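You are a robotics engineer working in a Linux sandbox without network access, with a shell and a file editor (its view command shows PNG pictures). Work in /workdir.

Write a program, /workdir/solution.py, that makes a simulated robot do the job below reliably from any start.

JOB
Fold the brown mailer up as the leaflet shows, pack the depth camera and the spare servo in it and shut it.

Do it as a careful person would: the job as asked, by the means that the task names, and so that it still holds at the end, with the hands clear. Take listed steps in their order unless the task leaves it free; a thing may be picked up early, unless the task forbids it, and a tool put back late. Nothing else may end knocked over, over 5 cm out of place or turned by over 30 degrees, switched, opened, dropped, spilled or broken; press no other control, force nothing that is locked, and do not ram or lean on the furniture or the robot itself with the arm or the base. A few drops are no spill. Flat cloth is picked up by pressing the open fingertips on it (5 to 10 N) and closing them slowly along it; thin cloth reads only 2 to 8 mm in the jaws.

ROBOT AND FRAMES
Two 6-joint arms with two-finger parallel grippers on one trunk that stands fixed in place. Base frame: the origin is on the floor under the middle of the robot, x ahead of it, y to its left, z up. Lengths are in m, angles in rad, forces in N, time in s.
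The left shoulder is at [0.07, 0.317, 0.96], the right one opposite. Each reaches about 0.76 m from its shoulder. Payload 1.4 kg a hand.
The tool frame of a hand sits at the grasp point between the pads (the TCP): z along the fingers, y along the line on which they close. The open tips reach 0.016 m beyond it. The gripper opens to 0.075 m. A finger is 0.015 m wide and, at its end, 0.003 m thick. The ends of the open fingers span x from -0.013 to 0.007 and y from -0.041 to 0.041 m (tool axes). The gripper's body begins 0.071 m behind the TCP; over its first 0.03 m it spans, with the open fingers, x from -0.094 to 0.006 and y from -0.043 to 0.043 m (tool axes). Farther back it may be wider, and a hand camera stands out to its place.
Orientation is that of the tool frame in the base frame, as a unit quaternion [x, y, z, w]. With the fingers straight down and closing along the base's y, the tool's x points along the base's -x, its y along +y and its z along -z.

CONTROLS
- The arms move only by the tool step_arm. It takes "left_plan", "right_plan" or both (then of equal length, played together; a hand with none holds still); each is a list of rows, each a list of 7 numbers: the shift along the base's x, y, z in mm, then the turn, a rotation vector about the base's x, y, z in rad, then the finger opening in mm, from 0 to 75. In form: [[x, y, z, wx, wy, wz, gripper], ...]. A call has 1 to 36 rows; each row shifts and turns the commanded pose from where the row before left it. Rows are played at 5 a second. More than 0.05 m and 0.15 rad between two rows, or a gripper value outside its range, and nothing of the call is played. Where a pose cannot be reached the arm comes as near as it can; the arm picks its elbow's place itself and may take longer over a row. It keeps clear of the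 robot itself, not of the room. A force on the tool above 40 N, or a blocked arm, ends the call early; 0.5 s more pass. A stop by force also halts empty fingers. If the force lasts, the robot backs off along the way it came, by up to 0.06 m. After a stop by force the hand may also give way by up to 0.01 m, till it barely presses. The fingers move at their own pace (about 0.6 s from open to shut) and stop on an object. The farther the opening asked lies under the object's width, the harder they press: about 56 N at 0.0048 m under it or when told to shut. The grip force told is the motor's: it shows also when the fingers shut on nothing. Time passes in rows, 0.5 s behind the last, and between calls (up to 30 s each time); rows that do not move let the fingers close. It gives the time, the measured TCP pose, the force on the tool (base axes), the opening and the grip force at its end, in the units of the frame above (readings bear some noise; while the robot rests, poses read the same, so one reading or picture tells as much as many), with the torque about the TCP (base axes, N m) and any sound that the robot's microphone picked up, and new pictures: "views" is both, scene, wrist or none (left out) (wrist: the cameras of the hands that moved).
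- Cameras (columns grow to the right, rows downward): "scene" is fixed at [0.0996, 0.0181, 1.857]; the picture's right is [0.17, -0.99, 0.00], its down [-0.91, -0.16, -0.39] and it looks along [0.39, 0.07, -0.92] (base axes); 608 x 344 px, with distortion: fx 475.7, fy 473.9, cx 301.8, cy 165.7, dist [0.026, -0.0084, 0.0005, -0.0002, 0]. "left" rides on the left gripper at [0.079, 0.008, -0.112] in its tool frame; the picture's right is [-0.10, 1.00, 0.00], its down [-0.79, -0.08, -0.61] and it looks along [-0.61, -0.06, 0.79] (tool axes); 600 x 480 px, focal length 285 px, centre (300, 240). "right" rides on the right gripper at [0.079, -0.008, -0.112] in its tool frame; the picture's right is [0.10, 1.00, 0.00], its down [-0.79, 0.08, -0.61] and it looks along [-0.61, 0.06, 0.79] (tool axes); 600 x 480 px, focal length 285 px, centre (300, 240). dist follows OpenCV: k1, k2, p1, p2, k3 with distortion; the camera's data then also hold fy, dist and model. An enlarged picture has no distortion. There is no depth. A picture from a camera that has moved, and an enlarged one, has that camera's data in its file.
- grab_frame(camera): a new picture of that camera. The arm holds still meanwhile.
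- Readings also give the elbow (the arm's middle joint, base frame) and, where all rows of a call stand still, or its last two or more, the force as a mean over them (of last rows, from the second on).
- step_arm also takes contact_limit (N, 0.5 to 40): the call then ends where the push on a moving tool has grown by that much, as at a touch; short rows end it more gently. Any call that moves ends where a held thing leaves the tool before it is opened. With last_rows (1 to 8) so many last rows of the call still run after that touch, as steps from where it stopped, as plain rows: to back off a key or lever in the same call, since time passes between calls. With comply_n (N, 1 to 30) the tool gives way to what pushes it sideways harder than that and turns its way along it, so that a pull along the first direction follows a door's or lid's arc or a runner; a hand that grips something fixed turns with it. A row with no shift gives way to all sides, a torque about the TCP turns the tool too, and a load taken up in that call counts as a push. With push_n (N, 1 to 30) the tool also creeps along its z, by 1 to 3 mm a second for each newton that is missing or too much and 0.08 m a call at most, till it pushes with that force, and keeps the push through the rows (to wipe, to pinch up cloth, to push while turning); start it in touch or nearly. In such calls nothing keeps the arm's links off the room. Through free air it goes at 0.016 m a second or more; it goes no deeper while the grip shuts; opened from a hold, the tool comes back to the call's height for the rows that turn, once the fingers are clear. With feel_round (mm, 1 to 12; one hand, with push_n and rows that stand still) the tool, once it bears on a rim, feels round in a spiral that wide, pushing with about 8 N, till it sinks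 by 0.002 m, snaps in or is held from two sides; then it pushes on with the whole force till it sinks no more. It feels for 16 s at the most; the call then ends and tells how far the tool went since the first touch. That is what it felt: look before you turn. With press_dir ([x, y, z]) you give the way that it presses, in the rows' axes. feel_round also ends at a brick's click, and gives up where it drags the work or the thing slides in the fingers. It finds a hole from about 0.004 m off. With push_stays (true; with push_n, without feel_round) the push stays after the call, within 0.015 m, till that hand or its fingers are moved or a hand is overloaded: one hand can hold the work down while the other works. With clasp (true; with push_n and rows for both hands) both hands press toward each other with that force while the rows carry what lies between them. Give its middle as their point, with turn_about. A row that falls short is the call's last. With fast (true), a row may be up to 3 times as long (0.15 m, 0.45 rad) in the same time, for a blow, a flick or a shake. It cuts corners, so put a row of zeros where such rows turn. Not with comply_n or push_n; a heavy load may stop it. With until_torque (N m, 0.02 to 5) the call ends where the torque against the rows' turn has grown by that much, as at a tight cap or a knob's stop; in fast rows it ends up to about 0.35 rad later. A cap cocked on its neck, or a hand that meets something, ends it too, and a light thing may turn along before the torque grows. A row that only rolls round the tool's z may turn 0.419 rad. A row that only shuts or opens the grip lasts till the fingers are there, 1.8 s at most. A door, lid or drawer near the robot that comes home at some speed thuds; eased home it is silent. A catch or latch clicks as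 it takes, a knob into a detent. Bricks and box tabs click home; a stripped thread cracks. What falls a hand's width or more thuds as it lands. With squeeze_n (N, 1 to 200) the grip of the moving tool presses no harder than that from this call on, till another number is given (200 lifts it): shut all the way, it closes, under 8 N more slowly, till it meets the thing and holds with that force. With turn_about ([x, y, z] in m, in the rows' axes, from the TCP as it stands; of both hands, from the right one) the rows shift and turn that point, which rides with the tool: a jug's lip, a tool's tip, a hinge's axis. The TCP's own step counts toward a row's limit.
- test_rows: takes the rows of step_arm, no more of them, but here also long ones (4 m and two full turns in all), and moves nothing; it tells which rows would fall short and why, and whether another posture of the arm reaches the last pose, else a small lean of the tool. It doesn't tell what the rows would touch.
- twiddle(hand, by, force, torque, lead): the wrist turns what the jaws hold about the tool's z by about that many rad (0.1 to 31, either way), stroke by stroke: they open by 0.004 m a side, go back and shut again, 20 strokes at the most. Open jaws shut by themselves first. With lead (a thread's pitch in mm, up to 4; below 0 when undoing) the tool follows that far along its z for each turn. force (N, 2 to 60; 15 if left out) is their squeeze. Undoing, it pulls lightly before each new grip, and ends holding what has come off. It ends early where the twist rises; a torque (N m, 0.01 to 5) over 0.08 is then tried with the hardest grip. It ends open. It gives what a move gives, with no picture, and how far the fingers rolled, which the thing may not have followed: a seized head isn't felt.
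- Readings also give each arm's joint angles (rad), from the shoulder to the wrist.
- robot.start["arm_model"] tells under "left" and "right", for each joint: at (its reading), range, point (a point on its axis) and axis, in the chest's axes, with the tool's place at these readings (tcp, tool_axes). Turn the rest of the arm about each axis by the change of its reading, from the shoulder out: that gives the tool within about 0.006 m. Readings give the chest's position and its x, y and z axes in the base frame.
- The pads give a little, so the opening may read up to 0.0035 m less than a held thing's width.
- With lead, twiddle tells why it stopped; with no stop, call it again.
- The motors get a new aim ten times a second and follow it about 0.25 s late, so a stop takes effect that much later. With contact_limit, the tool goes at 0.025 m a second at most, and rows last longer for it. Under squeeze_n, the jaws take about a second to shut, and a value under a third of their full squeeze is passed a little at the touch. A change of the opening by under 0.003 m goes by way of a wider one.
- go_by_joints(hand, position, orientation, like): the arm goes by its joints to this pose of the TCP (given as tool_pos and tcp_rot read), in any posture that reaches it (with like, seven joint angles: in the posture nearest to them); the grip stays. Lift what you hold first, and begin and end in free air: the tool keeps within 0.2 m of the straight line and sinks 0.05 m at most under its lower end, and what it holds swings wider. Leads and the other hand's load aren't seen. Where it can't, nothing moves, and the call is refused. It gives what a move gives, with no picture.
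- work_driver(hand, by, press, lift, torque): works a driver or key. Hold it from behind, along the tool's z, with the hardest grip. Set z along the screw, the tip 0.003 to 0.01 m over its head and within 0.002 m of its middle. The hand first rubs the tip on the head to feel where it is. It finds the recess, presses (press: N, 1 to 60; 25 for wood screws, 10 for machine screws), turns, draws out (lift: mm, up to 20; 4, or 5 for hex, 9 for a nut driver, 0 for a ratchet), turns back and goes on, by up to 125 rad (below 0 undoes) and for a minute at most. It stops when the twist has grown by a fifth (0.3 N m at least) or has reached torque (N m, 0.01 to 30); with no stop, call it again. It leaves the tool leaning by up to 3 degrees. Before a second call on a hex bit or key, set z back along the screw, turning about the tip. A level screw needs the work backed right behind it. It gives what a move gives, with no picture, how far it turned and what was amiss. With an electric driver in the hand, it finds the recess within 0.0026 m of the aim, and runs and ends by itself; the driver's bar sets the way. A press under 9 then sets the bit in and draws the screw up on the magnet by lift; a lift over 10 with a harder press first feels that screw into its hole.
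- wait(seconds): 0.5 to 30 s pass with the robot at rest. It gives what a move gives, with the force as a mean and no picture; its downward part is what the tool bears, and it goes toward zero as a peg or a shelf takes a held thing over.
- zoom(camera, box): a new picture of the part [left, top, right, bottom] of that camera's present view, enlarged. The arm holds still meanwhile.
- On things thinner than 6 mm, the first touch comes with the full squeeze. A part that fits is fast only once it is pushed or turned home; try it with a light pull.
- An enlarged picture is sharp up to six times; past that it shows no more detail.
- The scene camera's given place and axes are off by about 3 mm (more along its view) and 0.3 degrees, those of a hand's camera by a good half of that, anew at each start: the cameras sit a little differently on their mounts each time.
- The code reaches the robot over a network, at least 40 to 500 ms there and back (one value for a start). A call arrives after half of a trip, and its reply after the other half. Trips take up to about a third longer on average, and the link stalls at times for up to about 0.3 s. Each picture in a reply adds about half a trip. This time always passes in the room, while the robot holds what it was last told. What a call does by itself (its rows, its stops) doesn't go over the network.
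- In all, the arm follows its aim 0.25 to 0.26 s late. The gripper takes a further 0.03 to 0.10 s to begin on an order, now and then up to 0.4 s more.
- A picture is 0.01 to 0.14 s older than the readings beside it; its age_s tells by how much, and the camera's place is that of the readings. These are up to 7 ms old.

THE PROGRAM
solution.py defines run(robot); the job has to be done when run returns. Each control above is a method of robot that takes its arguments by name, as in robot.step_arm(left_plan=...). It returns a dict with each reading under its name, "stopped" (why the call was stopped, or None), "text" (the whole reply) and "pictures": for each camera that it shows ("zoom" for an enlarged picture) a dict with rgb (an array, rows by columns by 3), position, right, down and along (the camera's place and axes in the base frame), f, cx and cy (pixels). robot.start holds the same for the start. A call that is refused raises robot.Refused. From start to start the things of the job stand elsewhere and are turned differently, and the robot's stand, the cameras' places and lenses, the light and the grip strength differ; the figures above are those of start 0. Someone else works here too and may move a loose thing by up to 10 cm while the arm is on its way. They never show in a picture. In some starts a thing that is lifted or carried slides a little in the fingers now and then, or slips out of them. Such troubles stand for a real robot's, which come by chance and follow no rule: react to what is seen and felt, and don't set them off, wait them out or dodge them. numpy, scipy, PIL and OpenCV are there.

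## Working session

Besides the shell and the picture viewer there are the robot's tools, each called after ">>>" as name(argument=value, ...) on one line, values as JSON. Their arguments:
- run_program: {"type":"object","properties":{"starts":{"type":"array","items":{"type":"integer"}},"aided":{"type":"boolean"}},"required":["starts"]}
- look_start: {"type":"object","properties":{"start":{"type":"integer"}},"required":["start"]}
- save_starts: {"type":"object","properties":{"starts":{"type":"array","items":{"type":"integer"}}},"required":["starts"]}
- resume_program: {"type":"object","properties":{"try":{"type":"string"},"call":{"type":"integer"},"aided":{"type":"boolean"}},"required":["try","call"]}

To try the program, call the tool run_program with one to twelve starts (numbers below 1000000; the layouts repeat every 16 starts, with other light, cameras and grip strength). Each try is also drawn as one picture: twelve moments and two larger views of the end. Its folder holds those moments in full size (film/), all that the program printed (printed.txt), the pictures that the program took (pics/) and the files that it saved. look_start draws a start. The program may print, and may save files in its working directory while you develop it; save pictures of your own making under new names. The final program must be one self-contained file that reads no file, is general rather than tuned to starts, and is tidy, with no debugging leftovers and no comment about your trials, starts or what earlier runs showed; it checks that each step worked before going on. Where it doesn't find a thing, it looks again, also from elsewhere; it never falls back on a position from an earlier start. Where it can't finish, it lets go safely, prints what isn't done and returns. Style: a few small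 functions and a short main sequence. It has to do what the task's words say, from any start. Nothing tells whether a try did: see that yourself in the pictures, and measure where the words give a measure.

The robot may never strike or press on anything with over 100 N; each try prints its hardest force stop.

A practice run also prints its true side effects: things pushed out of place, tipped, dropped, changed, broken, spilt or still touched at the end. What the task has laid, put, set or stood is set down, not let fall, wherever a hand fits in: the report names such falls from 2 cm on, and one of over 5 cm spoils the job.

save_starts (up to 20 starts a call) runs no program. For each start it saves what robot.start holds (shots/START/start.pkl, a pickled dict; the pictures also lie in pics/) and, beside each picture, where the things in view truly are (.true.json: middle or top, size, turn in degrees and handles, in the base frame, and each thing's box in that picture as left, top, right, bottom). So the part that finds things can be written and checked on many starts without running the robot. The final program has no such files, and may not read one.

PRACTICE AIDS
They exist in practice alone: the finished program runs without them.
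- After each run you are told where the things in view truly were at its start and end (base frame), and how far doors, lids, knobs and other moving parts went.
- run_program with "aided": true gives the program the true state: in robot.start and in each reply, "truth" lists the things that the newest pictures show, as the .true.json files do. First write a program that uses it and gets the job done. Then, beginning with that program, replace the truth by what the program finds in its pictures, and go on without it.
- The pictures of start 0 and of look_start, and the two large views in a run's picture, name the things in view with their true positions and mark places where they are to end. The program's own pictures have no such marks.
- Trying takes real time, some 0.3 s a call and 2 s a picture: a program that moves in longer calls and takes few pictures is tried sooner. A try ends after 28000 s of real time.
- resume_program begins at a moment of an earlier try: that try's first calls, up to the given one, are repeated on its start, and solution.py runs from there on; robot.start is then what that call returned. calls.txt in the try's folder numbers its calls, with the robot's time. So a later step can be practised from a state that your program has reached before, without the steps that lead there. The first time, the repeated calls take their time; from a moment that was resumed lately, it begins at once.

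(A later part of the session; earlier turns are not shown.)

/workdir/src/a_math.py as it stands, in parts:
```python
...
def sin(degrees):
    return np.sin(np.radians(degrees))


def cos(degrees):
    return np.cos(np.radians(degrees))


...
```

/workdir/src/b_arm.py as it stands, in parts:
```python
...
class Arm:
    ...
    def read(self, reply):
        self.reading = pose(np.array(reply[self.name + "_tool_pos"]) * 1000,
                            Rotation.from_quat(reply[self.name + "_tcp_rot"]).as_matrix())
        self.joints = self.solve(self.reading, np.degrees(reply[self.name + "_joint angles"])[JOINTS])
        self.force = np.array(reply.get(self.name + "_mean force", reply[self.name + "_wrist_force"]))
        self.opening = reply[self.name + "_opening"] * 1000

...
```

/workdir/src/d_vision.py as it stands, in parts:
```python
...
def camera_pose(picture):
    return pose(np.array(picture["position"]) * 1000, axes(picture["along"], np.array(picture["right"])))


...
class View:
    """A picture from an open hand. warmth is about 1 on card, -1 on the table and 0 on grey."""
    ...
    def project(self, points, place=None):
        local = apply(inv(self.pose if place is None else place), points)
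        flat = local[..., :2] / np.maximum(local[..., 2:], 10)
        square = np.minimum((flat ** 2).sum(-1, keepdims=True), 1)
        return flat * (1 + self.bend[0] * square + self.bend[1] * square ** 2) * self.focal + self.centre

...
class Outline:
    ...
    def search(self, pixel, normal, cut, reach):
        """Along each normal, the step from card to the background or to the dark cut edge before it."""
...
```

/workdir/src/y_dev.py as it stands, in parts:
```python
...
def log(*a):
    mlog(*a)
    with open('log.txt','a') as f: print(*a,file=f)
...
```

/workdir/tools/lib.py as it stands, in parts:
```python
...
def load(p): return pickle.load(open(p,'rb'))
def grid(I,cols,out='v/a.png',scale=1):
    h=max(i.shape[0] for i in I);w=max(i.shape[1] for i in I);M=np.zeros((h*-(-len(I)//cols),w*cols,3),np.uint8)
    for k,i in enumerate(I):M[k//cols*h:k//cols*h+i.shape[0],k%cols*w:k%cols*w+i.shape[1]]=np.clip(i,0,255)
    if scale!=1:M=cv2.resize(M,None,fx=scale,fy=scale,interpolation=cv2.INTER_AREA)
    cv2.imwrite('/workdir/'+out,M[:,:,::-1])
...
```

>>> run_program(starts=[2,4,5,9,10,14,15], aided=true)

```text
start 2: the program ran to its end; ended at 147 s after 83 calls; force stops 0; side effects: none; picture: runs/056_start2/film.png
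truly, at the start (base frame, m): brown mailer middle [0.5, 0.041, 0.741], turned -155.0 degrees; depth camera middle [0.718, -0.337, 0.749], turned -6.0 degrees; brown mailer inside top [0.502, 0.038, 0.743], turned -155.0 degrees; spare servo middle [0.423, 0.268, 0.75], turned 74.0 degrees; brown mailer right front ear middle [0.373, 0.071, 0.741], turned to -0.0 degrees (shut 90.0, open 0.0); brown mailer right inner wall middle [0.337, -0.036, 0.741], turned to -0.0 degrees (shut 90.0, open 0.0); brown mailer right wall top middle [0.366, -0.022, 0.741], turned to -0.0 degrees (shut 90.0, open 0.0); brown mailer right outer wall middle [0.397, -0.007, 0.741], turned to -0.0 degrees (shut 90.0, open 0.0); brown mailer front wall middle [0.466, 0.115, 0.741], turned to 0.0 degrees (shut 90.0, open 0.0); brown mailer right back ear middle [0.442, -0.075, 0.741], turned to 0.0 degrees (shut 90.0, open 0.0); brown mailer back wall middle [0.535, -0.033, 0.741], turned to -0.0 degrees (shut 90.0, open 0.0); brown mailer left front ear middle [0.559, 0.158, 0.741], turned to -0.0 degrees (shut 90.0, open 0.0); brown mailer right lid wing middle [0.484, -0.146, 0.741], turned to 0.0 degrees (shut 90.0, open 0.0); brown mailer left outer wall middle [0.603, 0.09, 0.741], turned to -0.0 degrees (shut 90.0, open 0.0)
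truly, at the end (base frame, m): brown mailer middle [0.5, 0.041, 0.741], turned -155.0 degrees; depth camera middle [0.718, -0.337, 0.749], turned -6.0 degrees; brown mailer inside top [0.502, 0.038, 0.743], turned -155.0 degrees; spare servo middle [0.432, 0.398, 0.75], turned -158.0 degrees; brown mailer tuck flap middle [0.602, -0.175, 0.741], turned to -0.0 degrees (shut 90.0, open 0.0); brown mailer lid middle [0.569, -0.106, 0.741], turned to -0.0 degrees (shut 90.0, open 0.0); brown mailer right lid wing middle [0.484, -0.146, 0.741], turned to 0.0 degrees (shut 90.0, open 0.0); brown mailer right front ear middle [0.373, 0.071, 0.741], turned to -0.0 degrees (shut 90.0, open 0.0); brown mailer left lid wing middle [0.655, -0.066, 0.741], turned to 0.0 degrees (shut 90.0, open 0.0); brown mailer front wall middle [0.466, 0.115, 0.741], turned to 0.0 degrees (shut 90.0, open 0.0); duct tape middle [0.915, -0.4, 0.764], turned -90.0 degrees; brown mailer back wall middle [0.535, -0.033, 0.741], turned to -0.0 degrees (shut 90.0, open 0.0); brown mailer left front ear middle [0.559, 0.158, 0.741], turned to -0.0 degrees (shut 90.0, open 0.0); brown mailer right back ear middle [0.442, -0.075, 0.741], turned to 0.0 degrees (shut 90.0, open 0.0); brown mailer right outer wall middle [0.397, -0.007, 0.741], turned to -0.0 degrees (shut 90.0, open 0.0); brown mailer right wall top middle [0.366, -0.022, 0.741], turned to -0.0 degrees (shut 90.0, open 0.0)
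truly, parts that move: brown mailer right front ear turns from 90 (shut) to 0 (open) degrees: -0 at the start, -0 to -0 on the way, -0 at the end; brown mailer right inner wall turns from 90 (shut) to 0 (open) degrees: -0 at the start, -0 to -0 on the way, -0 at the end; brown mailer right wall top turns from 90 (shut) to 0 (open) degrees: -0 at the start, -0 to -0 on the way, -0 at the end; brown mailer right outer wall turns from 90 (shut) to 0 (open) degrees: -0 at the start, -0 to -0 on the way, -0 at the end; brown mailer front wall turns from 90 (shut) to 0 (open) degrees: 0 at the start, 0 to 0 on the way, 0 at the end; brown mailer right back ear turns from 90 (shut) to 0 (open) degrees: 0 at the start, 0 to 0 on the way, 0 at the end; brown mailer back wall turns from 90 (shut) to 0 (open) degrees: -0 at the start, -0 to -0 on the way, -0 at the end; brown mailer left front ear turns from 90 (shut) to 0 (open) degrees: -0 at the start, -0 to -0 on the way, -0 at the end

start 4: the program ran to its end; ended at 967 s after 420 calls; force stops 0; side effects: none; picture: runs/056_start4/film.png
truly, at the start (base frame, m): brown mailer middle [0.427, -0.009, 0.741], turned -68.0 degrees; depth camera middle [0.409, -0.364, 0.749], turned -140.0 degrees; brown mailer inside top [0.43, -0.008, 0.743], turned -68.0 degrees; spare servo middle [0.498, 0.174, 0.75], turned 75.0 degrees; brown mailer right front ear middle [0.39, -0.134, 0.741], turned to -0.0 degrees (shut 90.0, open 0.0); brown mailer front wall middle [0.351, -0.04, 0.741], turned to 0.0 degrees (shut 90.0, open 0.0); brown mailer right outer wall middle [0.469, -0.115, 0.741], turned to -0.0 degrees (shut 90.0, open 0.0); brown mailer right wall top middle [0.482, -0.146, 0.741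], turned to -0.0 degrees (shut 90.0, open 0.0); brown mailer right inner wall middle [0.494, -0.177, 0.741], turned to -0.0 degrees (shut 90.0, open 0.0); brown mailer left front ear middle [0.314, 0.056, 0.741], turned to -0.0 degrees (shut 90.0, open 0.0); brown mailer right back ear middle [0.54, -0.074, 0.741], turned to 0.0 degrees (shut 90.0, open 0.0); brown mailer left outer wall middle [0.384, 0.097, 0.741], turned to -0.0 degrees (shut 90.0, open 0.0); brown mailer back wall middle [0.503, 0.021, 0.741], turned to -0.0 degrees (shut 90.0, open 0.0); brown mailer left inner wall middle [0.359, 0.159, 0.741], turned to -0.0 degrees (shut 90.0, open 0.0); brown mailer left wall top middle [0.371, 0.128, 0.741], turned to -0.0 degrees (shut 90.0, open 0.0); brown mailer left back ear middle [0.463, 0.116, 0.741], turned to 0.0 degrees (shut 90.0, open 0.0)
truly, at the end (base frame, m): brown mailer middle [0.423, -0.008, 0.741], turned -90.0 degrees; depth camera middle [0.378, -0.404, 0.749], turned -180.0 degrees; brown mailer inside top [0.427, -0.008, 0.743], turned -90.0 degrees; spare servo middle [0.388, 0.401, 0.75], turned -159.0 degrees; brown mailer right lid wing middle [0.473, -0.102, 0.852], turned to 0.3 degrees (shut 90.0, open 0.0); brown mailer right wall top middle [0.424, -0.088, 0.803], turned to 82.8 degrees (shut 90.0, open 0.0); brown mailer right outer wall middle [0.424, -0.092, 0.772], turned to 89.6 degrees (shut 90.0, open 0.0); brown mailer tuck flap middle [0.466, -0.008, 0.929], turned to 9.8 degrees (shut 90.0, open 0.0); brown mailer left lid wing middle [0.472, 0.086, 0.852], turned to -0.6 degrees (shut 90.0, open 0.0); brown mailer lid middle [0.473, -0.008, 0.852], turned to 0.1 degrees (shut 90.0, open 0.0); brown mailer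 left wall top middle [0.423, 0.072, 0.803], turned to 83.6 degrees (shut 90.0, open 0.0); brown mailer front wall middle [0.37, -0.008, 0.772], turned to 86.7 degrees (shut 90.0, open 0.0); brown mailer left inner wall middle [0.423, 0.068, 0.774], turned to 95.7 degrees (shut 90.0, open 0.0); brown mailer back wall middle [0.474, -0.008, 0.772], turned to 91.1 degrees (shut 90.0, open 0.0); notebook middle [0.815, 0.4, 0.746], turned -85.0 degrees
truly, parts that move: brown mailer right front ear turns from 90 (shut) to 0 (open) degrees: -0 at the start, -38.3 to 170.9 on the way, 89.4 at the end; brown mailer front wall turns from 90 (shut) to 0 (open) degrees: 0 at the start, 0 to 149.6 on the way, 86.7 at the end; brown mailer right outer wall turns from 90 (shut) to 0 (open) degrees: -0 at the start, -0 to 90.8 on the way, 89.6 at the end; brown mailer right wall top turns from 90 (shut) to 0 (open) degrees: -0 at the start, -0.1 to 99 on the way, 82.8 at the end; brown mailer right inner wall turns from 90 (shut) to 0 (open) degrees: -0 at the start, -0.1 to 109.9 on the way, 96.5 at the end; brown mailer left front ear turns from 90 (shut) to 0 (open) degrees: -0 at the start, -38.3 to 165.5 on the way, 89.6 at the end; brown mailer right back ear turns from 90 (shut) to 0 (open) degrees: 0 at the start, -14.5 to 155.8 on the way, 89.5 at the end; brown mailer left outer wall turns from 90 (shut) to 0 (open) degrees: -0 at the start, -0 to 90.6 on the way, 89.6 at the end

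start 5: the program ran to its end; ended at 1293 s after 478 calls; force stops 0; side effects: none; picture: runs/056_start5/film.png
truly, at the start (base frame, m): brown mailer middle [0.327, 0.03, 0.741], turned -72.0 degrees; depth camera middle [0.385, -0.248, 0.749], turned 157.0 degrees; brown mailer inside top [0.33, 0.031, 0.743], turned -72.0 degrees; spare servo middle [0.373, 0.349, 0.75], turned 43.0 degrees; brown mailer left outer wall middle [0.291, 0.138, 0.741], turned to -0.0 degrees (shut 90.0, open 0.0); brown mailer left wall top middle [0.28, 0.17, 0.741], turned to -0.0 degrees (shut 90.0, open 0.0); brown mailer right front ear middle [0.283, -0.093, 0.741], turned to -0.0 degrees (shut 90.0, open 0.0); brown mailer left back ear middle [0.371, 0.153, 0.741], turned to 0.0 degrees (shut 90.0, open 0.0); brown mailer left inner wall middle [0.269, 0.202, 0.741], turned to -0.0 degrees (shut 90.0, open 0.0); brown mailer front wall middle [0.249, 0.004, 0.741], turned to 0.0 degrees (shut 90.0, open 0.0); brown mailer left front ear middle [0.218, 0.102, 0.741], turned to -0.0 degrees (shut 90.0, open 0.0); brown mailer right outer wall middle [0.363, -0.078, 0.741], turned to -0.0 degrees (shut 90.0, open 0.0); brown mailer right wall top middle [0.374, -0.11, 0.741], turned to -0.0 degrees (shut 90.0, open 0.0); brown mailer back wall middle [0.405, 0.056, 0.741], turned to -0.0 degrees (shut 90.0, open 0.0); brown mailer right inner wall middle [0.384, -0.141, 0.741], turned to -0.0 degrees (shut 90.0, open 0.0); brown mailer left lid wing middle [0.451, 0.171, 0.741], turned to 0.0 degrees (shut 90.0, open 0.0)
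truly, at the end (base frame, m): brown mailer middle [0.364, 0.0, 0.741], turned -93.0 degrees; brown mailer inside top [0.368, 0.0, 0.743], turned -93.0 degrees; spare servo middle [0.385, 0.399, 0.75], turned -159.0 degrees; brown mailer right lid wing middle [0.416, -0.097, 0.852], turned to 0.2 degrees (shut 90.0, open 0.0); brown mailer right wall top middle [0.36, -0.08, 0.803], turned to 82.3 degrees (shut 90.0, open 0.0); brown mailer tuck flap middle [0.417, -0.003, 0.928], turned to 9.5 degrees (shut 90.0, open 0.0); brown mailer right front ear middle [0.327, -0.078, 0.773], turned to 89.6 degrees (shut 90.0, open 0.0); brown mailer right outer wall middle [0.36, -0.083, 0.772], turned to 89.5 degrees (shut 90.0, open 0.0); brown mailer left lid wing middle [0.426, 0.091, 0.852], turned to 0.3 degrees (shut 90.0, open 0.0); brown mailer lid middle [0.421, -0.003, 0.852], turned to 5.0 degrees (shut 90.0, open 0.0); brown mailer left wall top middle [0.368, 0.08, 0.803], turned to 83.1 degrees (shut 90.0, open 0.0); brown mailer left front ear middle [0.335, 0.082, 0.773], turned to 89.4 degrees (shut 90.0, open 0.0); brown mailer left back ear middle [0.4, 0.079, 0.772], turned to 89.4 degrees (shut 90.0, open 0.0); brown mailer left inner wall middle [0.368, 0.077, 0.774], turned to 96.2 degrees (shut 90.0, open 0.0); brown mailer front wall middle [0.309, 0.003, 0.771], turned to 82.4 degrees (shut 90.0, open 0.0); notebook middle [0.715, 0.45, 0.746], turned -85.0 degrees
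truly, parts that move: brown mailer left outer wall turns from 90 (shut) to 0 (open) degrees: -0 at the start, -0 to 90.7 on the way, 89.5 at the end; brown mailer left wall top turns from 90 (shut) to 0 (open) degrees: -0 at the start, -0.1 to 98.2 on the way, 83.1 at the end; brown mailer right front ear turns from 90 (shut) to 0 (open) degrees: -0 at the start, -39.9 to 164.5 on the way, 89.6 at the end; brown mailer left back ear turns from 90 (shut) to 0 (open) degrees: 0 at the start, -11.4 to 157.3 on the way, 89.4 at the end; brown mailer left inner wall turns from 90 (shut) to 0 (open) degrees: -0 at the start, -0.1 to 110.6 on the way, 96.2 at the end; brown mailer front wall turns from 90 (shut) to 0 (open) degrees: 0 at the start, 0 to 150 on the way, 82.4 at the end; brown mailer left front ear turns from 90 (shut) to 0 (open) degrees: -0 at the start, -39.9 to 168.9 on the way, 89.4 at the end; brown mailer right outer wall turns from 90 (shut) to 0 (open) degrees: -0 at the start, -0 to 90.6 on the way, 89.5 at the end

start 9: the program ran to its end; ended at 1217 s after 508 calls; force stops 2, the hardest at 40 N; side effects: none; picture: runs/056_start9/film.png
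truly, at the start (base frame, m): brown mailer middle [0.47, 0.111, 0.741], turned 102.0 degrees; depth camera middle [0.41, -0.228, 0.749], turned 41.0 degrees; brown mailer inside top [0.466, 0.111, 0.743], turned 102.0 degrees; spare servo middle [0.405, 0.412, 0.75], turned 31.0 degrees; brown mailer right back ear middle [0.37, 0.195, 0.741], turned to 0.0 degrees (shut 90.0, open 0.0); brown mailer right lid wing middle [0.292, 0.17, 0.741], turned to 0.0 degrees (shut 90.0, open 0.0); brown mailer left lid wing middle [0.331, -0.015, 0.741], turned to 0.0 degrees (shut 90.0, open 0.0); brown mailer tuck flap middle [0.236, 0.061, 0.741], turned to -0.0 degrees (shut 90.0, open 0.0); brown mailer right wall top middle [0.439, 0.256, 0.741], turned to -0.0 degrees (shut 90.0, open 0.0); brown mailer lid middle [0.311, 0.077, 0.741], turned to -0.0 degrees (shut 90.0, open 0.0); brown mailer right outer wall middle [0.446, 0.223, 0.741], turned to -0.0 degrees (shut 90.0, open 0.0); brown mailer right inner wall middle [0.432, 0.288, 0.741], turned to -0.0 degrees (shut 90.0, open 0.0); brown mailer left back ear middle [0.413, -0.006, 0.741], turned to 0.0 degrees (shut 90.0, open 0.0); brown mailer back wall middle [0.39, 0.094, 0.741], turned to -0.0 degrees (shut 90.0, open 0.0); brown mailer right front ear middle [0.527, 0.229, 0.741], turned to -0.0 degrees (shut 90.0, open 0.0); brown mailer left outer wall middle [0.494, 0.0, 0.741], turned to -0.0 degrees (shut 90.0, open 0.0)
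truly, at the end (base frame, m): brown mailer left wall top middle [0.454, 0.069, 0.803], turned to 82.0 degrees (shut 90.0, open 0.0); brown mailer right wall top middle [0.324, -0.026, 0.803], turned to 84.2 degrees (shut 90.0, open 0.0); brown mailer left front ear middle [0.436, 0.093, 0.771], turned to 89.4 degrees (shut 90.0, open 0.0); brown mailer front wall middle [0.358, 0.064, 0.772], turned to 89.1 degrees (shut 90.0, open 0.0); brown mailer tuck flap middle [0.36, 0.061, 0.773], turned to 89.4 degrees (shut 90.0, open 0.0); brown mailer left lid wing middle [0.448, 0.064, 0.779], turned to 89.0 degrees (shut 90.0, open 0.0); brown mailer left inner wall middle [0.451, 0.067, 0.774], turned to 97.2 degrees (shut 90.0, open 0.0); brown mailer left outer wall middle [0.456, 0.071, 0.772], turned to 89.6 degrees (shut 90.0, open 0.0); brown mailer right lid wing middle [0.332, -0.021, 0.779], turned to 90.8 degrees (shut 90.0, open 0.0); brown mailer back wall middle [0.419, -0.019, 0.772], turned to 91.3 degrees (shut 90.0, open 0.0); brown mailer lid middle [0.389, 0.021, 0.801], turned to 90.2 degrees (shut 90.0, open 0.0); brown mailer right outer wall middle [0.322, -0.028, 0.772], turned to 89.6 degrees (shut 90.0, open 0.0); brown mailer right inner wall middle [0.327, -0.024, 0.774], turned to 95.1 degrees (shut 90.0, open 0.0)
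truly, parts that move: brown mailer right back ear turns from 90 (shut) to 0 (open) degrees: 0 at the start, -6.3 to 158.8 on the way, 89.5 at the end; brown mailer right lid wing turns from 90 (shut) to 0 (open) degrees: 0 at the start, -0.9 to 155.8 on the way, 90.8 at the end; brown mailer left lid wing turns from 90 (shut) to 0 (open) degrees: 0 at the start, -0.2 to 152.5 on the way, 89 at the end; brown mailer tuck flap turns from 90 (shut) to 0 (open) degrees: -0 at the start, -0 to 116.4 on the way, 89.4 at the end; brown mailer right wall top turns from 90 (shut) to 0 (open) degrees: -0 at the start, -0.2 to 99.2 on the way, 84.2 at the end; brown mailer lid turns from 90 (shut) to 0 (open) degrees: -0 at the start, -16.4 to 90.2 on the way, 90.2 at the end; brown mailer right outer wall turns from 90 (shut) to 0 (open) degrees: -0 at the start, -0.1 to 90.6 on the way, 89.6 at the end; brown mailer right inner wall turns from 90 (shut) to 0 (open) degrees: -0 at the start, -0.2 to 111.5 on the way, 95.1 at the end
The mailer is folded, packed and shut.

start 10: the program ran to its end; ended at 252 s after 114 calls; force stops 1, the hardest at 40 N; side effects: none; picture: runs/056_start10/film.png
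truly, at the start (base frame, m): brown mailer middle [0.469, -0.038, 0.741], turned 53.0 degrees; depth camera middle [0.36, -0.398, 0.749], turned 92.0 degrees; brown mailer inside top [0.466, -0.036, 0.743], turned 53.0 degrees; spare servo middle [0.38, 0.384, 0.75], turned 139.0 degrees; brown mailer left inner wall middle [0.36, -0.182, 0.741], turned to -0.0 degrees (shut 90.0, open 0.0); brown mailer left wall top middle [0.38, -0.156, 0.741], turned to -0.0 degrees (shut 90.0, open 0.0); brown mailer left outer wall middle [0.4, -0.129, 0.741], turned to -0.0 degrees (shut 90.0, open 0.0); brown mailer left back ear middle [0.343, -0.071, 0.741], turned to 0.0 degrees (shut 90.0, open 0.0); brown mailer left front ear middle [0.471, -0.168, 0.741], turned to -0.0 degrees (shut 90.0, open 0.0); brown mailer left lid wing middle [0.283, -0.015, 0.741], turned to 0.0 degrees (shut 90.0, open 0.0); brown mailer back wall middle [0.403, 0.012, 0.741], turned to -0.0 degrees (shut 90.0, open 0.0); brown mailer front wall middle [0.534, -0.087, 0.741], turned to 0.0 degrees (shut 90.0, open 0.0); brown mailer lid middle [0.339, 0.06, 0.741], turned to -0.0 degrees (shut 90.0, open 0.0); brown mailer tuck flap middle [0.278, 0.106, 0.741], turned to -0.0 degrees (shut 90.0, open 0.0); brown mailer right back ear middle [0.467, 0.092, 0.741], turned to 0.0 degrees (shut 90.0, open 0.0); brown mailer right front ear middle [0.595, -0.005, 0.741], turned to -0.0 degrees (shut 90.0, open 0.0)
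truly, at the end (base frame, m): brown mailer middle [0.402, -0.091, 0.742], turned 1.0 degrees; depth camera middle [0.36, -0.398, 0.749], turned 92.0 degrees; brown mailer inside top [0.402, -0.087, 0.743], turned 1.0 degrees; brown mailer front wall middle [0.404, -0.172, 0.746], turned to 7.8 degrees (shut 90.0, open 0.0); brown mailer right front ear middle [0.506, -0.168, 0.746], turned to 0.7 degrees (shut 90.0, open 0.0); brown mailer left front ear middle [0.301, -0.173, 0.745], turned to 0.1 degrees (shut 90.0, open 0.0); brown mailer right outer wall middle [0.516, -0.088, 0.742], turned to 0.2 degrees (shut 90.0, open 0.0); brown mailer left outer wall middle [0.288, -0.093, 0.742], turned to 0.3 degrees (shut 90.0, open 0.0); brown mailer right wall top middle [0.55, -0.087, 0.742], turned to -0.0 degrees (shut 90.0, open 0.0); brown mailer back wall middle [0.4, -0.008, 0.742], turned to -0.1 degrees (shut 90.0, open 0.0); brown mailer tuck flap middle [0.397, 0.148, 0.742], turned to 0.6 degrees (shut 90.0, open 0.0); brown mailer left wall top middle [0.254, -0.094, 0.742], turned to -0.0 degrees (shut 90.0, open 0.0); brown mailer right inner wall middle [0.583, -0.086, 0.742], turned to -0.0 degrees (shut 90.0, open 0.0); brown mailer right back ear middle [0.503, -0.008, 0.742], turned to 0.6 degrees (shut 90.0, open 0.0); brown mailer lid middle [0.398, 0.072, 0.742], turned to -0.1 degrees (shut 90.0, open 0.0); brown mailer left back ear middle [0.298, -0.012, 0.742], turned to 0.4 degrees (shut 90.0, open 0.0)
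truly, parts that move: brown mailer left inner wall turns from 90 (shut) to 0 (open) degrees: -0 at the start, -0 to -0 on the way, 0 at the end; brown mailer left wall top turns from 90 (shut) to 0 (open) degrees: -0 at the start, -0 to -0 on the way, -0 at the end; brown mailer left outer wall turns from 90 (shut) to 0 (open) degrees: -0 at the start, -0 to 0.3 on the way, 0.3 at the end; brown mailer left back ear turns from 90 (shut) to 0 (open) degrees: 0 at the start, 0 to 0.4 on the way, 0.4 at the end; brown mailer left front ear turns from 90 (shut) to 0 (open) degrees: -0 at the start, -0 to 0.2 on the way, 0.1 at the end; brown mailer left lid wing turns from 90 (shut) to 0 (open) degrees: 0 at the start, 0 to 0.6 on the way, 0.6 at the end; brown mailer back wall turns from 90 (shut) to 0 (open) degrees: -0 at the start, -0.1 to -0 on the way, -0.1 at the end; brown mailer front wall turns from 90 (shut) to 0 (open) degrees: 0 at the start, 0 to 28.7 on the way, 7.8 at the end

start 14: the program ran to its end; ended at 1245 s after 499 calls; force stops 0; side effects: none; picture: runs/056_start14/film.png
truly, at the start (base frame, m): brown mailer middle [0.487, -0.075, 0.741], turned -61.0 degrees; depth camera middle [0.5, -0.307, 0.749], turned -165.0 degrees; brown mailer inside top [0.491, -0.073, 0.743], turned -61.0 degrees; spare servo middle [0.533, 0.204, 0.75], turned -19.0 degrees; brown mailer left inner wall middle [0.4, 0.084, 0.741], turned to -0.0 degrees (shut 90.0, open 0.0)
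truly, at the end (base frame, m): brown mailer middle [0.381, 0.016, 0.741], turned -143.0 degrees; brown mailer left wall top middle [0.445, 0.064, 0.803], turned to 79.8 degrees (shut 90.0, open 0.0); brown mailer left front ear middle [0.427, 0.089, 0.772], turned to 89.4 degrees (shut 90.0, open 0.0); brown mailer right wall top middle [0.317, -0.033, 0.803], turned to 81.6 degrees (shut 90.0, open 0.0); brown mailer tuck flap middle [0.352, 0.055, 0.779], turned to 92.1 degrees (shut 90.0, open 0.0); brown mailer front wall middle [0.349, 0.059, 0.772], turned to 85.7 degrees (shut 90.0, open 0.0); brown mailer left lid wing middle [0.439, 0.06, 0.782], turned to 88.9 degrees (shut 90.0, open 0.0); brown mailer left inner wall middle [0.442, 0.062, 0.774], turned to 99.4 degrees (shut 90.0, open 0.0); brown mailer left outer wall middle [0.448, 0.066, 0.772], turned to 89.6 degrees (shut 90.0, open 0.0); brown mailer right lid wing middle [0.323, -0.027, 0.782], turned to 90.6 degrees (shut 90.0, open 0.0); brown mailer lid middle [0.381, 0.015, 0.804], turned to 86.8 degrees (shut 90.0, open 0.0); brown mailer back wall middle [0.412, -0.025, 0.772], turned to 91.3 degrees (shut 90.0, open 0.0); brown mailer right inner wall middle [0.32, -0.03, 0.774], turned to 97.7 degrees (shut 90.0, open 0.0); brown mailer right outer wall middle [0.314, -0.035, 0.772], turned to 89.6 degrees (shut 90.0, open 0.0)
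truly, parts that move: brown mailer left inner wall turns from 90 (shut) to 0 (open) degrees: -0 at the start, -0 to 111.6 on the way, 99.4 at the end; brown mailer right front ear turns from 90 (shut) to 0 (open) degrees: -0 at the start, -32.1 to 166.4 on the way, 89.4 at the end; brown mailer front wall turns from 90 (shut) to 0 (open) degrees: 0 at the start, 0 to 148.1 on the way, 85.7 at the end; brown mailer left wall top turns from 90 (shut) to 0 (open) degrees: -0 at the start, -0.1 to 90.1 on the way, 79.8 at the end; brown mailer right outer wall turns from 90 (shut) to 0 (open) degrees: -0 at the start, -0 to 91.3 on the way, 89.6 at the end; brown mailer left front ear turns from 90 (shut) to 0 (open) degrees: -0 at the start, -32.1 to 170.8 on the way, 89.4 at the end; brown mailer right wall top turns from 90 (shut) to 0 (open) degrees: -0 at the start, -0.1 to 97.6 on the way, 81.6 at the end; brown mailer right inner wall turns from 90 (shut) to 0 (open) degrees: -0 at the start, -0.1 to 111.8 on the way, 97.7 at the end
The mailer is folded, packed and shut.

start 15: the program ran to its end; ended at 1006 s after 374 calls; force stops 0; side effects: none; picture: runs/056_start15/film.png
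truly, at the start (base frame, m): brown mailer middle [0.535, 0.149, 0.741], turned 121.0 degrees; depth camera middle [0.486, -0.153, 0.749], turned -179.0 degrees; brown mailer inside top [0.531, 0.147, 0.743], turned 121.0 degrees; spare servo middle [0.435, 0.474, 0.75], turned -7.0 degrees; brown mailer right inner wall middle [0.442, 0.305, 0.741], turned to -0.0 degrees (shut 90.0, open 0.0); brown mailer right wall top middle [0.459, 0.276, 0.741], turned to -0.0 degrees (shut 90.0, open 0.0); brown mailer right back ear middle [0.413, 0.196, 0.741], turned to 0.0 degrees (shut 90.0, open 0.0); brown mailer right outer wall middle [0.477, 0.247, 0.741], turned to -0.0 degrees (shut 90.0, open 0.0); brown mailer right lid wing middle [0.347, 0.147, 0.741], turned to 0.0 degrees (shut 90.0, open 0.0); brown mailer right front ear middle [0.552, 0.278, 0.741], turned to -0.0 degrees (shut 90.0, open 0.0); brown mailer back wall middle [0.464, 0.107, 0.741], turned to -0.0 degrees (shut 90.0, open 0.0); brown mailer lid middle [0.395, 0.066, 0.741], turned to -0.0 degrees (shut 90.0, open 0.0); brown mailer tuck flap middle [0.329, 0.027, 0.741], turned to -0.0 degrees (shut 90.0, open 0.0); brown mailer front wall middle [0.605, 0.191, 0.741], turned to 0.0 degrees (shut 90.0, open 0.0); brown mailer left lid wing middle [0.443, -0.015, 0.741], turned to 0.0 degrees (shut 90.0, open 0.0); brown mailer left back ear middle [0.517, 0.02, 0.741], turned to 0.0 degrees (shut 90.0, open 0.0)
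truly, at the end (base frame, m): brown mailer middle [0.397, -0.001, 0.741], turned -90.0 degrees; depth camera middle [0.371, -0.402, 0.749], turned -180.0 degrees; brown mailer inside top [0.401, -0.001, 0.743], turned -90.0 degrees; spare servo middle [0.435, 0.474, 0.75], turned -7.0 degrees; brown mailer right lid wing middle [0.447, -0.096, 0.853], turned to 0.2 degrees (shut 90.0, open 0.0); brown mailer right wall top middle [0.397, -0.081, 0.803], turned to 84.2 degrees (shut 90.0, open 0.0); brown mailer right front ear middle [0.364, -0.081, 0.773], turned to 89.6 degrees (shut 90.0, open 0.0); brown mailer right outer wall middle [0.397, -0.085, 0.772], turned to 89.6 degrees (shut 90.0, open 0.0); brown mailer tuck flap middle [0.442, -0.001, 0.929], turned to 10.1 degrees (shut 90.0, open 0.0); brown mailer lid middle [0.448, -0.002, 0.852], turned to 0.8 degrees (shut 90.0, open 0.0); brown mailer left lid wing middle [0.448, 0.093, 0.852], turned to 0.2 degrees (shut 90.0, open 0.0); brown mailer front wall middle [0.342, -0.001, 0.771], turned to 83.3 degrees (shut 90.0, open 0.0); brown mailer back wall middle [0.449, -0.002, 0.772], turned to 90.3 degrees (shut 90.0, open 0.0); brown mailer left wall top middle [0.398, 0.079, 0.803], turned to 81.1 degrees (shut 90.0, open 0.0); brown mailer left inner wall middle [0.398, 0.075, 0.774], turned to 98.1 degrees (shut 90.0, open 0.0)
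truly, parts that move: brown mailer right inner wall turns from 90 (shut) to 0 (open) degrees: -0 at the start, -0.2 to 111.5 on the way, 95.1 at the end; brown mailer right wall top turns from 90 (shut) to 0 (open) degrees: -0 at the start, -0.2 to 98.6 on the way, 84.2 at the end; brown mailer right back ear turns from 90 (shut) to 0 (open) degrees: 0 at the start, -12.4 to 156.9 on the way, 89.4 at the end; brown mailer right outer wall turns from 90 (shut) to 0 (open) degrees: -0 at the start, -0 to 91.1 on the way, 89.6 at the end; brown mailer right lid wing turns from 90 (shut) to 0 (open) degrees: 0 at the start, -0.4 to 0.6 on the way, 0.2 at the end; brown mailer right front ear turns from 90 (shut) to 0 (open) degrees: -0 at the start, -28.3 to 168.8 on the way, 89.6 at the end; brown mailer back wall turns from 90 (shut) to 0 (open) degrees: -0 at the start, -0.2 to 142.1 on the way, 90.3 at the end; brown mailer lid turns from 90 (shut) to 0 (open) degrees: -0 at the start, -0.3 to 11 on the way, 0.8 at the end
```

```bash
cd /workdir && mkdir -p old/v2 && cp src/* old/v2/ && cat > tools/sum.py <<'EOF'
import sys,glob,re
for d in sorted(glob.glob('/workdir/runs/%03d_*'%int(sys.argv[1]))):
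    if len(sys.argv)>2 and d.split('start')[-1] not in sys.argv[2:]:continue
    print('##',d.split('/')[-1]);L=open(d+'/log.txt').read().split('\n');k=0
    for i,l in enumerate(L):
        if '==' in l:k=int(l.split()[2]);continue
        if 'left the tool' in l or ('FAILED stopped' in l):continue
        m=re.search(r'mf(\S+)',l)
        if 'AGAIN' in l and 'see' in L[i-1]:print('  [%d]'%(k+1),L[i-1][:150],'AGAIN')
        elif re.search('!!|FAILED|GIVE|Error|Trace| -$',l) and 'click' not in l or m and float(m[1])>.05:print('  [%d]'%(k+1),l[:140])
    print('  clicks',sum('click' in l for l in L),'stage',k,L[-2])
EOF
python3 tools/sum.py 56 | awk 'NR<95'
```

```text
## 056_start10
  [2] 105  see (394 -82 3) e(-8 5 1) mf0.01 F=9/8 AGAIN
  [2] 110 !! stopped in row 1 (right hand): the force on the tool passed its limit at 40 N (the readings are from after the stop); the commanded p
  [2] 114 GIVE UP at 2 lift the front wall
  clicks 0 stage 1 end t=252
## 056_start14
  [2] 142  see (393 -82 -3) e(12 -1 0) mf0.01 F=6/6 AGAIN
  [3] 169  see (392 -80 -2) e(12 1 -0) mf0.01 flap=9/9 AGAIN
  clicks 2 stage 17 end t=1245
## 056_start15
  [12] 331 FAILED the servo is no longer where it was
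  [12] 344 FAILED the servo is no longer where it was
  [12] 357 FAILED the servo is no longer where it was
  [12] 370 FAILED the servo is no longer where it was
  [12] 374 GIVE UP at 12 pack the servo
  clicks 2 stage 11 end t=1006
## 056_start2
  [1] 52   depth camera -
  [1] 52 FAILED the depth camera is no longer where it was
  [1] 60 FAILED the depth camera is out of reach
  [1] 69   depth camera -
  [1] 69 FAILED the depth camera is no longer where it was
  [1] 79   depth camera -
  [1] 79 FAILED the depth camera is no longer where it was
  [1] 83 GIVE UP at 1 make room for folding
  clicks 0 stage 0 end t=147
## 056_start4
  [1] 35 FAILED the servo is no longer where it was
  [2] 138  see (385 -77 -5) e(-4 2 0) mf0.01 F=6/6 AGAIN
  [12] 420 GIVE UP at 12 pack the servo
  clicks 2 stage 11 end t=967
## 056_start5
  [1] 115 FAILED the mailer doesn't get to its place
  [5] 200 !! left hand out of reach, approached as far as the arm can: row 6 (row 6: the arm would meet the robot's body; short by 0.003 m and 0.0
  [5] 200 FAILED a pose is out of reach
  [5] 203 !! left hand out of reach, approached as far as the arm can: row 1 (row 1: the arm would meet the robot's body; short by 0.012 m and 0.0
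  [6] 257 !! left hand out of reach, approached as far as the arm can: row 6 (row 6: the arm would meet the robot's body; short by 0.005 m and 0.0
  [6] 257 FAILED a pose is out of reach
  [6] 260 !! left hand out of reach, approached as far as the arm can: row 1 (row 1: the arm would meet the robot's body; short by 0.012 m and 0.0
  [12] 446 FAILED the servo is not in the hand
  [12] 478 GIVE UP at 12 pack the servo
  clicks 2 stage 11 end t=1293
## 056_start9
  [2] 112 !! stopped in row 1 (left hand): the force on the tool passed its limit at 40 N (the readings are from after the stop); the commanded po
  [5] 174 !! stopped in row 8 (right hand): the force on the tool passed its limit at 40 N (the readings are from after the stop); the commanded p
  clicks 2 stage 17 end t=1217
```

```bash
cd /workdir && m(){ awk -v a=$2 -v b=$3 '$1>=a && $1<=b' runs/056_start$1/moves.txt | grep -vE '!!|FAILED|observe' | cut -c1-${4:-120}; echo; }; grep -E "servo" runs/056_start4/log.txt | head -14; echo;  grep -E "servo" runs/056_start15/log.txt | head -4; echo; grep -E "servo" runs/056_start5/log.txt | head -14; echo; awk '$1>=64 && $1<=122' runs/056_start5/log.txt; m 5 444 446; m 5 195 200; m 10 94 99; m 10 107 110; m 9 109 112; m 14 131 137;  m 9 169 174
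```

```text
31   servo (501 176 2)e(3 2 -163)
35   servo (495 176 165)e(-3 2 -0)
35 FAILED the servo is no longer where it was
41   servo (494 177 163)e(-4 3 -2)
45   servo (495 175 163)e(-3 1 -2)
56   servo (382 402 -71)e(-5 3 -2)
353   servo (382 403 -71)e(-5 4 -2)
357   servo (382 401 -70)e(-5 2 -1)
371   servo (383 401 -69)e(-5 3 -0)
375   servo (383 400 -71)e(-5 2 -2)
389   servo (382 402 -68)e(-5 3 1)
393   servo (382 401 -71)e(-5 2 -2)
407   servo (382 403 -72)e(-5 3 -1)
411   servo (381 403 -73)e(-6 3 -2)

30   servo (444 472 -91)e(9 -2 -174)
327   servo (446 469 -94)e(11 -5 -177)
331   servo (446 471 82)e(11 -3 -1)
331 FAILED the servo is no longer where it was

31   servo (371 349 132)e(-2 -0 -1)
35   servo (372 346 132)e(-1 -3 -1)
46   servo (382 398 -70)e(-2 1 -0)
401   servo (379 399 -69)e(-5 2 1)
405   servo (379 399 -70)e(-5 2 -0)
419   servo (381 402 -70)e(-4 1 -1)
423   servo (381 402 -69)e(-4 1 -0)
437   servo (379 403 -71)e(-5 2 -1)
441   servo (380 402 -72)e(-4 1 -2)
446 FAILED the servo is not in the hand
465   servo (321 455 -75)e(-4 2 -1)
469   servo (319 456 -76)e(-6 3 -2)
478 GIVE UP at 12 pack the servo

66  see (323 30 -71) e(-4 -0 1) mf0.01
73  see (287 -64 -46) e(-3 1 1) mf0.01
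80  see (283 -89 -30) e(-3 1 -0) mf0.05
87  see (296 -83 -21) e(-3 0 1) mf0.05
94  see (309 -83 -16) e(-2 0 1) mf0.03
101  see (316 -85 -12) e(-4 1 -0) mf0.02
108  see (325 -85 -8) e(-3 1 -0) mf0.01
115  see (331 -85 -5) e(-3 1 -0) mf0.01
115 FAILED the mailer doesn't get to its place
119 AGAIN lay the mailer out
122  see (330 -86 -5) e(-4 0 -0) mf0.01
444 insist l(-409 -9 5)g63.9
445 pick_up l(-411 -10 5)
446 pick_up l(-411 -8 18)

196  see (329 -88 -5) e(-5 -0 -0) mf0.01 B=84/82 LB=-3/-1 RB=-1/-1
197 _ l(20 194 193)
197 == 4 fold the back wall t=484
198 fold_fron l(-116 -28 139) r(18 -125 9)
199 hold_down l(-41 19 10)
200 hold_down l(-43 21 -1)F(-1 -2 21)

94 kink r(14 -76 0)
95 kink r(14 -72 1)g69.0
96 kink r(10 -76 -5)F(-0 5 27)g67.0
97 kink r(10 -75 -5)F(3 2 29)g63.4 d(-0 -2 0)
98 kink r(12 -71 5)F(1 -2 25)g62.4 F=15
99 kink r(11 -67 12)F(2 -1 24)g61.4 F=29

107 kink r(14 -78 0)F(3 2 7)
108 kink r(14 -76 0)g66.7
109 kink r(10 -80 -5)F(3 2 29)g66.7
110 kink r(14 -74 -1)F(2 1 29)g59.4 d(1 -5 -1)

109 kink l(-23 -79 1)
110 kink l(-22 -78 0)g66.8
111 kink l(-19 -82 -4)F(-3 3 29)g66.8
112 kink l(-22 -77 -0)F(-3 1 29)g61.0 d(0 -3 0)

131 kink r(33 -79 1)
132 kink r(34 -77 0)g68.3
133 kink r(30 -82 -4)F(3 4 27)g67.2
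134 kink r(30 -81 -4)F(3 2 28)g62.3 d(0 -2 0)
135 kink r(31 -78 5)F(2 -2 23)g61.6 F=15
136 kink r(32 -74 13)F(1 -1 20)g59.8 F=29
137 kink r(32 -66 13)F(1 0 14)g43.7 d(-1 -3 0) F=5

169 hold_down r(36 23 8)
170 hold_down r(38 26 -3)F(-0 -1 25)
171 fold_fron l(-20 -98 2) r(38 26 -3)F(-1 -2 24)
172 fold_fron l(-22 -75 38)F(-5 -7 -4) r(38 25 -3)F(1 -1 25) F=54
173 fold_fron l(-22 -32 40)F(-5 -5 -2) r(38 24 -1)F(-2 -3 23) F=111
174 fold_fron l(-21 -16 32) r(36 19 3)F(4 8 2) d(-2 13 -4) B=76 F=136 LF=-4 RF=-4
```

```bash
cd /workdir && awk '$1>=330' runs/056_start9/log.txt | cut -c1-110 | grep -v 'left the'; echo;  awk '$1>=345' runs/056_start14/log.txt | cut -c1-110| grep -v 'left the'; grep shut_lid runs/056_start14/moves.txt | cut -c1-130; grep shut_lid runs/056_start9/moves.txt | cut -c1-130; grep -E "set_down" runs/056_start{9,14}/moves.txt -h | cut -c1-90 | tail -16
```

```text
  strip 300 755
  strip 265 755
335  see (408 -0 -88) e(2 -2 0) mf0.00 B=88/87 Ro=89/90
336 == 10 roll the side walls in t=805
350 !! heard: click
357  see (410 -2 -88) e(2 -5 -1) mf0.00 B=88/88 Lo=88/90
358 == 11 roll the side walls in t=868
361  see (410 -2 -88) e(2 -5 -1) mf0.00
363   servo (409 408 118)e(4 -4 -3)
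367   servo (408 407 120)e(3 -5 -1)
379  see (408 0 -88) e(0 -3 -1) mf0.01
381   servo (378 407 -1)e(3 -3 -2)
383   servo (378 405 1)e(3 -5 0)
397  see (406 4 -90) e(0 -2 -1) mf0.00
400   servo (436 28 2)e(3 -6 1)
402 == 12 pack the servo t=958
405  see (406 3 -90) e(0 -3 -1) mf0.00
414  see (408 3 -131) e(0 -4 0) mf0.01
416   depth camera (382 -403 -0)e(-2 -4 -1)
418   depth camera (381 -401 1)e(-3 -2 0)
432  see (407 4 -131) e(-0 -3 -0) mf0.01
435   depth camera (385 5 -131)e(1 -1 -0)
437 == 13 pack the depth camera t=1027
455  see (374 -43 -72) e(0 -5 -0) mf0.00 Lw=88/89
456 == 14 fold the lid's wings t=1075
474  see (373 42 -107) e(1 -3 -0) mf0.01 Rw=90/91
475 == 15 fold the lid's wings t=1121
492  see (389 12 -143) e(1 -5 0) mf0.00 flap=62/61
493 == 16 fold the tuck flap t=1169
507  see (390 17 -144) e(1 -5 0) mf0.00 lid=92/90 flap=102/89 B=92/91
508 == 17 shut the lid t=1217
end t=1217

  strip 315 755
  strip 275 755
358 !! heard: click
366  see (410 -2 -90) e(14 0 -0) mf0.00 B=84/83 Lo=88/90
367 == 11 roll the side walls in t=919
370  see (410 -3 -90) e(14 -1 -0) mf0.00
372   servo (402 405 1)e(15 2 1)
374   servo (401 403 -2)e(14 0 -2)
388  see (409 0 -91) e(13 1 -0) mf0.00
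391   servo (438 21 5)e(13 -3 4)
393 == 12 pack the servo t=973
396  see (408 -0 -91) e(12 1 -0) mf0.01
405  see (409 -0 -131) e(10 -1 0) mf0.00
407   depth camera (398 -403 -1)e(12 0 0)
409   depth camera (397 -402 -1)e(11 1 0)
423  see (409 -0 -130) e(10 -1 1) mf0.00
426   depth camera (387 -1 -129)e(9 1 1)
428 == 13 pack the depth camera t=1045
446  see (378 -40 -73) e(12 1 -1) mf0.00 Lw=90/86
447 == 14 fold the lid's wings t=1096
465  see (371 40 -108) e(12 0 0) mf0.00 Rw=90/91
466 == 15 fold the lid's wings t=1145
483  see (391 13 -143) e(11 1 1) mf0.00 flap=63/62
484 == 16 fold the tuck flap t=1196
498  see (393 17 -143) e(12 1 -0) mf0.00 lid=87/87 flap=92/92 B=91/91
499 == 17 shut the lid t=1245
end t=1245
485 shut_lid l(-9 61 203) r(-13 102 89)g72.1
486 shut_lid l(-11 -8 138) r(-14 62 93)g69.6 d(-0 -2 0) B=91 flap=104 lid=16
487 shut_lid l(-10 -27 104) r(-14 46 86)g69.6 flap=112 lid=31
488 shut_lid l(-8 -33 86) r(-17 39 84)g69.6 Lw=88 flap=115 lid=43
489 shut_lid l(-8 -37 72) r(-16 36 80)g70.0 flap=113 lid=53
490 shut_lid l(-8 -42 59) r(-16 33 76)g69.6 flap=109 lid=63
491 shut_lid r(-16 32 73)g70.0 flap=107 lid=68
492 shut_lid l(-10 -66 130) flap=102
493 shut_lid r(-16 30 66)g70.0 F=86 flap=96 lid=82
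494 shut_lid r(-16 31 63)g70.0 flap=92 lid=87
495 shut_lid r(30 50 127)g69.6
494 shut_lid l(1 56 203) r(4 100 85)g72.0
495 shut_lid l(0 -10 140) r(2 59 92)g69.8 B=91 flap=102 lid=14
496 shut_lid l(4 -31 102) r(2 41 84)g69.8 flap=113 lid=32
497 shut_lid l(5 -35 86) r(3 36 81)g69.8 d(-2 -1 0) flap=116 lid=43
498 shut_lid l(4 -39 72) r(2 33 78)g69.8 lid=52
499 shut_lid l(6 -41 59) r(2 31 73)g69.8 flap=114 lid=63
500 shut_lid r(2 30 71)g69.8 lid=68
501 shut_lid l(3 -70 131) flap=104
502 shut_lid r(2 29 63)g69.8 flap=95 lid=84
503 shut_lid r(2 29 60)g69.8 flap=89 lid=90
504 shut_lid r(47 47 125)g69.8
44 set_down r(-483 191 9)g31.0
45 set_down r(-483 191 9)g39.0
374 set_down l(-403 -17 9)g39.8
375 set_down l(-403 -17 8)g47.8
391 set_down l(-25 19 11)g39.8
392 set_down l(-21 21 11)g47.8 d(-3 -2 -2)
426 set_down r(19 -15 15)g31.0
427 set_down r(18 -14 15)g39.0
42 set_down l(-465 147 9)g39.9
43 set_down l(-465 147 9)g47.9
59 set_down r(243 -236 10)g31.1
60 set_down r(242 -236 9)g39.2
382 set_down l(-25 33 9)g39.9
383 set_down l(-24 33 10)g47.9
417 set_down r(9 -5 17)g31.1
418 set_down r(9 -6 16)g39.2
```

View /workdir/runs/056_start14/film.png

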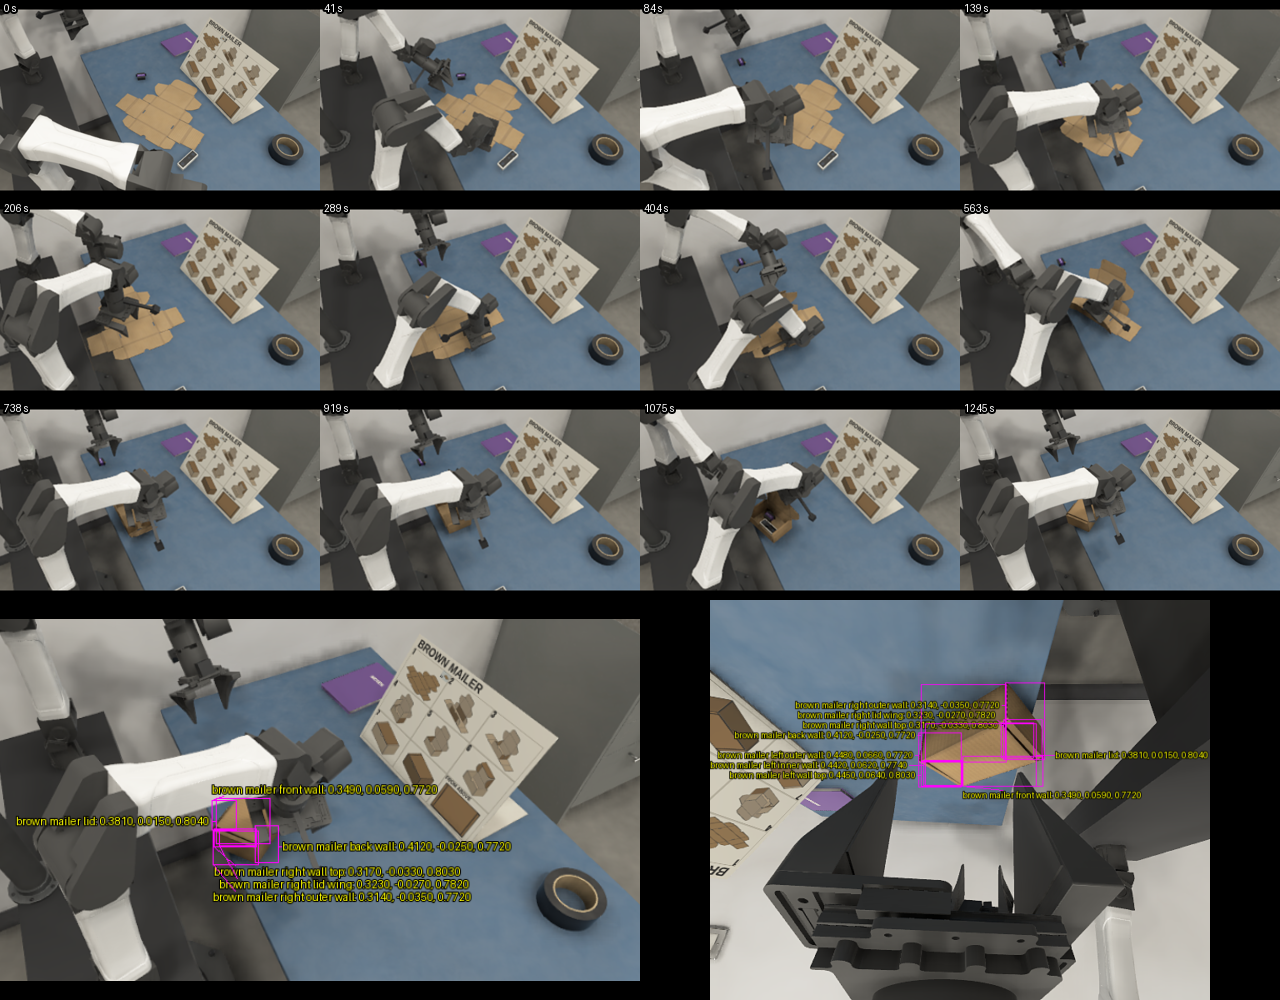

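```bash
cd /workdir && grep -h "drag.*F.*d(" runs/056_start5/moves.txt | cut -c1-110 | head -8; grep -h "drag.*F.*d(" runs/056_start{4,9,10,14,15}/moves.txt | cut -c1-110 | head -22; python3 - <<'EOF'
exec(open('/workdir/tools/lib.py').read())
print({t['name'] for f in glob.glob('shots/*/pics/*true.json') for t in json.load(open(f))['things'] if 'mailer' not in t['name']})
S=load('shots/5/start.pkl');p=S['pictures']['scene'];v=View(p,camera_pose(p),np.eye(4));im=p['rgb'].copy()
for y in(-200,-100,0):
  for lean in(0,20,40):cv2.polylines(im,[np.round(v.project(np.array([(575,y,740),(575+250*sin(lean),y,740+250*cos(lean))]))).astype('i4')],0,(255,0,0),1)
grid([im[:,250:]],1,scale=1.6)
EOF
```

```text
69 drag l(-71 83 2)F(4 6 12) r(106 32 4) d(45 -90 25)
76 drag l(-49 120 1)F(6 -3 11) r(92 27 5) d(12 -24 17)
83 drag l(-36 124 3)F(-4 4 7) r(79 -23 3)F(-5 -2 5) d(9 11 8)
90 drag l(-29 125 3)F(-4 5 7) r(58 -38 3) d(10 4 5)
97 drag l(-23 129 3)F(-2 5 8) r(39 -40 3)F(-2 3 8) d(8 -0 5)
104 drag l(-19 131 2)F(-4 5 10) r(24 -42 3)F(1 6 5) d(8 1 4)
111 drag l(-16 130 2)F(-2 5 8) r(11 -45 3)F(1 6 7) d(7 1 3)
79 drag l(-72 84 2)F(6 6 12) r(67 -25 2)F(1 -7 10) d(-13 -74 36)
86 drag l(-37 126 2)F(5 -4 12) r(33 -36 2)F(-4 -7 8) d(8 -19 20)
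93 drag l(-21 129 3)F(-1 5 8) r(8 -48 1)F(1 5 11) d(11 5 7)
54 drag l(71 13 1)F(-5 -4 9) r(-85 93 3)F(1 7 5) d(28 51 40)
61 drag l(45 -31 1)F(-4 3 13) r(-42 125 3)F(4 8 8) d(8 9 21)
68 drag l(27 -40 1)F(-3 7 14) r(-11 135 2)F(3 6 10) d(-0 3 7)
75 drag l(17 -38 2)F(2 -5 7) r(-5 138 2)F(-1 -7 12) d(5 -9 5)
39 drag l(47 109 1)F(-7 4 8) r(-88 -5 3)F(6 -4 8) d(-48 -16 -26)
46 drag l(17 129 1)F(-1 -6 12) r(-49 -34 3)F(2 -4 11) d(-19 -7 -15)
53 drag l(-1 131 1)F(0 -8 12) r(-33 -38 3)F(-2 -4 10) d(-7 -1 -6)
60 drag l(-11 133 1)F(1 -7 10) r(-22 -42 3)F(-2 -5 9) d(-4 -2 -4)
69 drag r(-38 -8 1)F(4 7 14) d(-62 -75 1)
76 drag l(-53 114 2)F(7 2 13) r(80 0 2)F(-1 -6 6) d(-13 -32 32)
83 drag l(-21 130 3)F(-2 4 9) r(64 -30 2)F(-1 4 5) d(4 -2 13)
90 drag l(-8 136 3)F(-3 5 9) r(38 -31 2)F(-0 6 8) d(11 -4 7)
97 drag l(-3 130 3)F(-3 4 7) r(21 -44 2)F(1 7 12) d(9 10 4)
53 drag l(-6 94 3)F(-3 -8 15) d(-19 119 0)
60 drag l(61 -22 1)F(-6 -2 14) r(-63 111 2)F(2 9 10) d(31 6 34)
67 drag l(27 -46 2)F(-6 4 11) r(-27 125 2)F(3 8 10) d(7 7 13)
74 drag l(11 -45 3)F(2 -7 11) r(-11 135 1)F(0 -7 15) d(5 -12 7)
{'depth camera', 'spare servo'}
```

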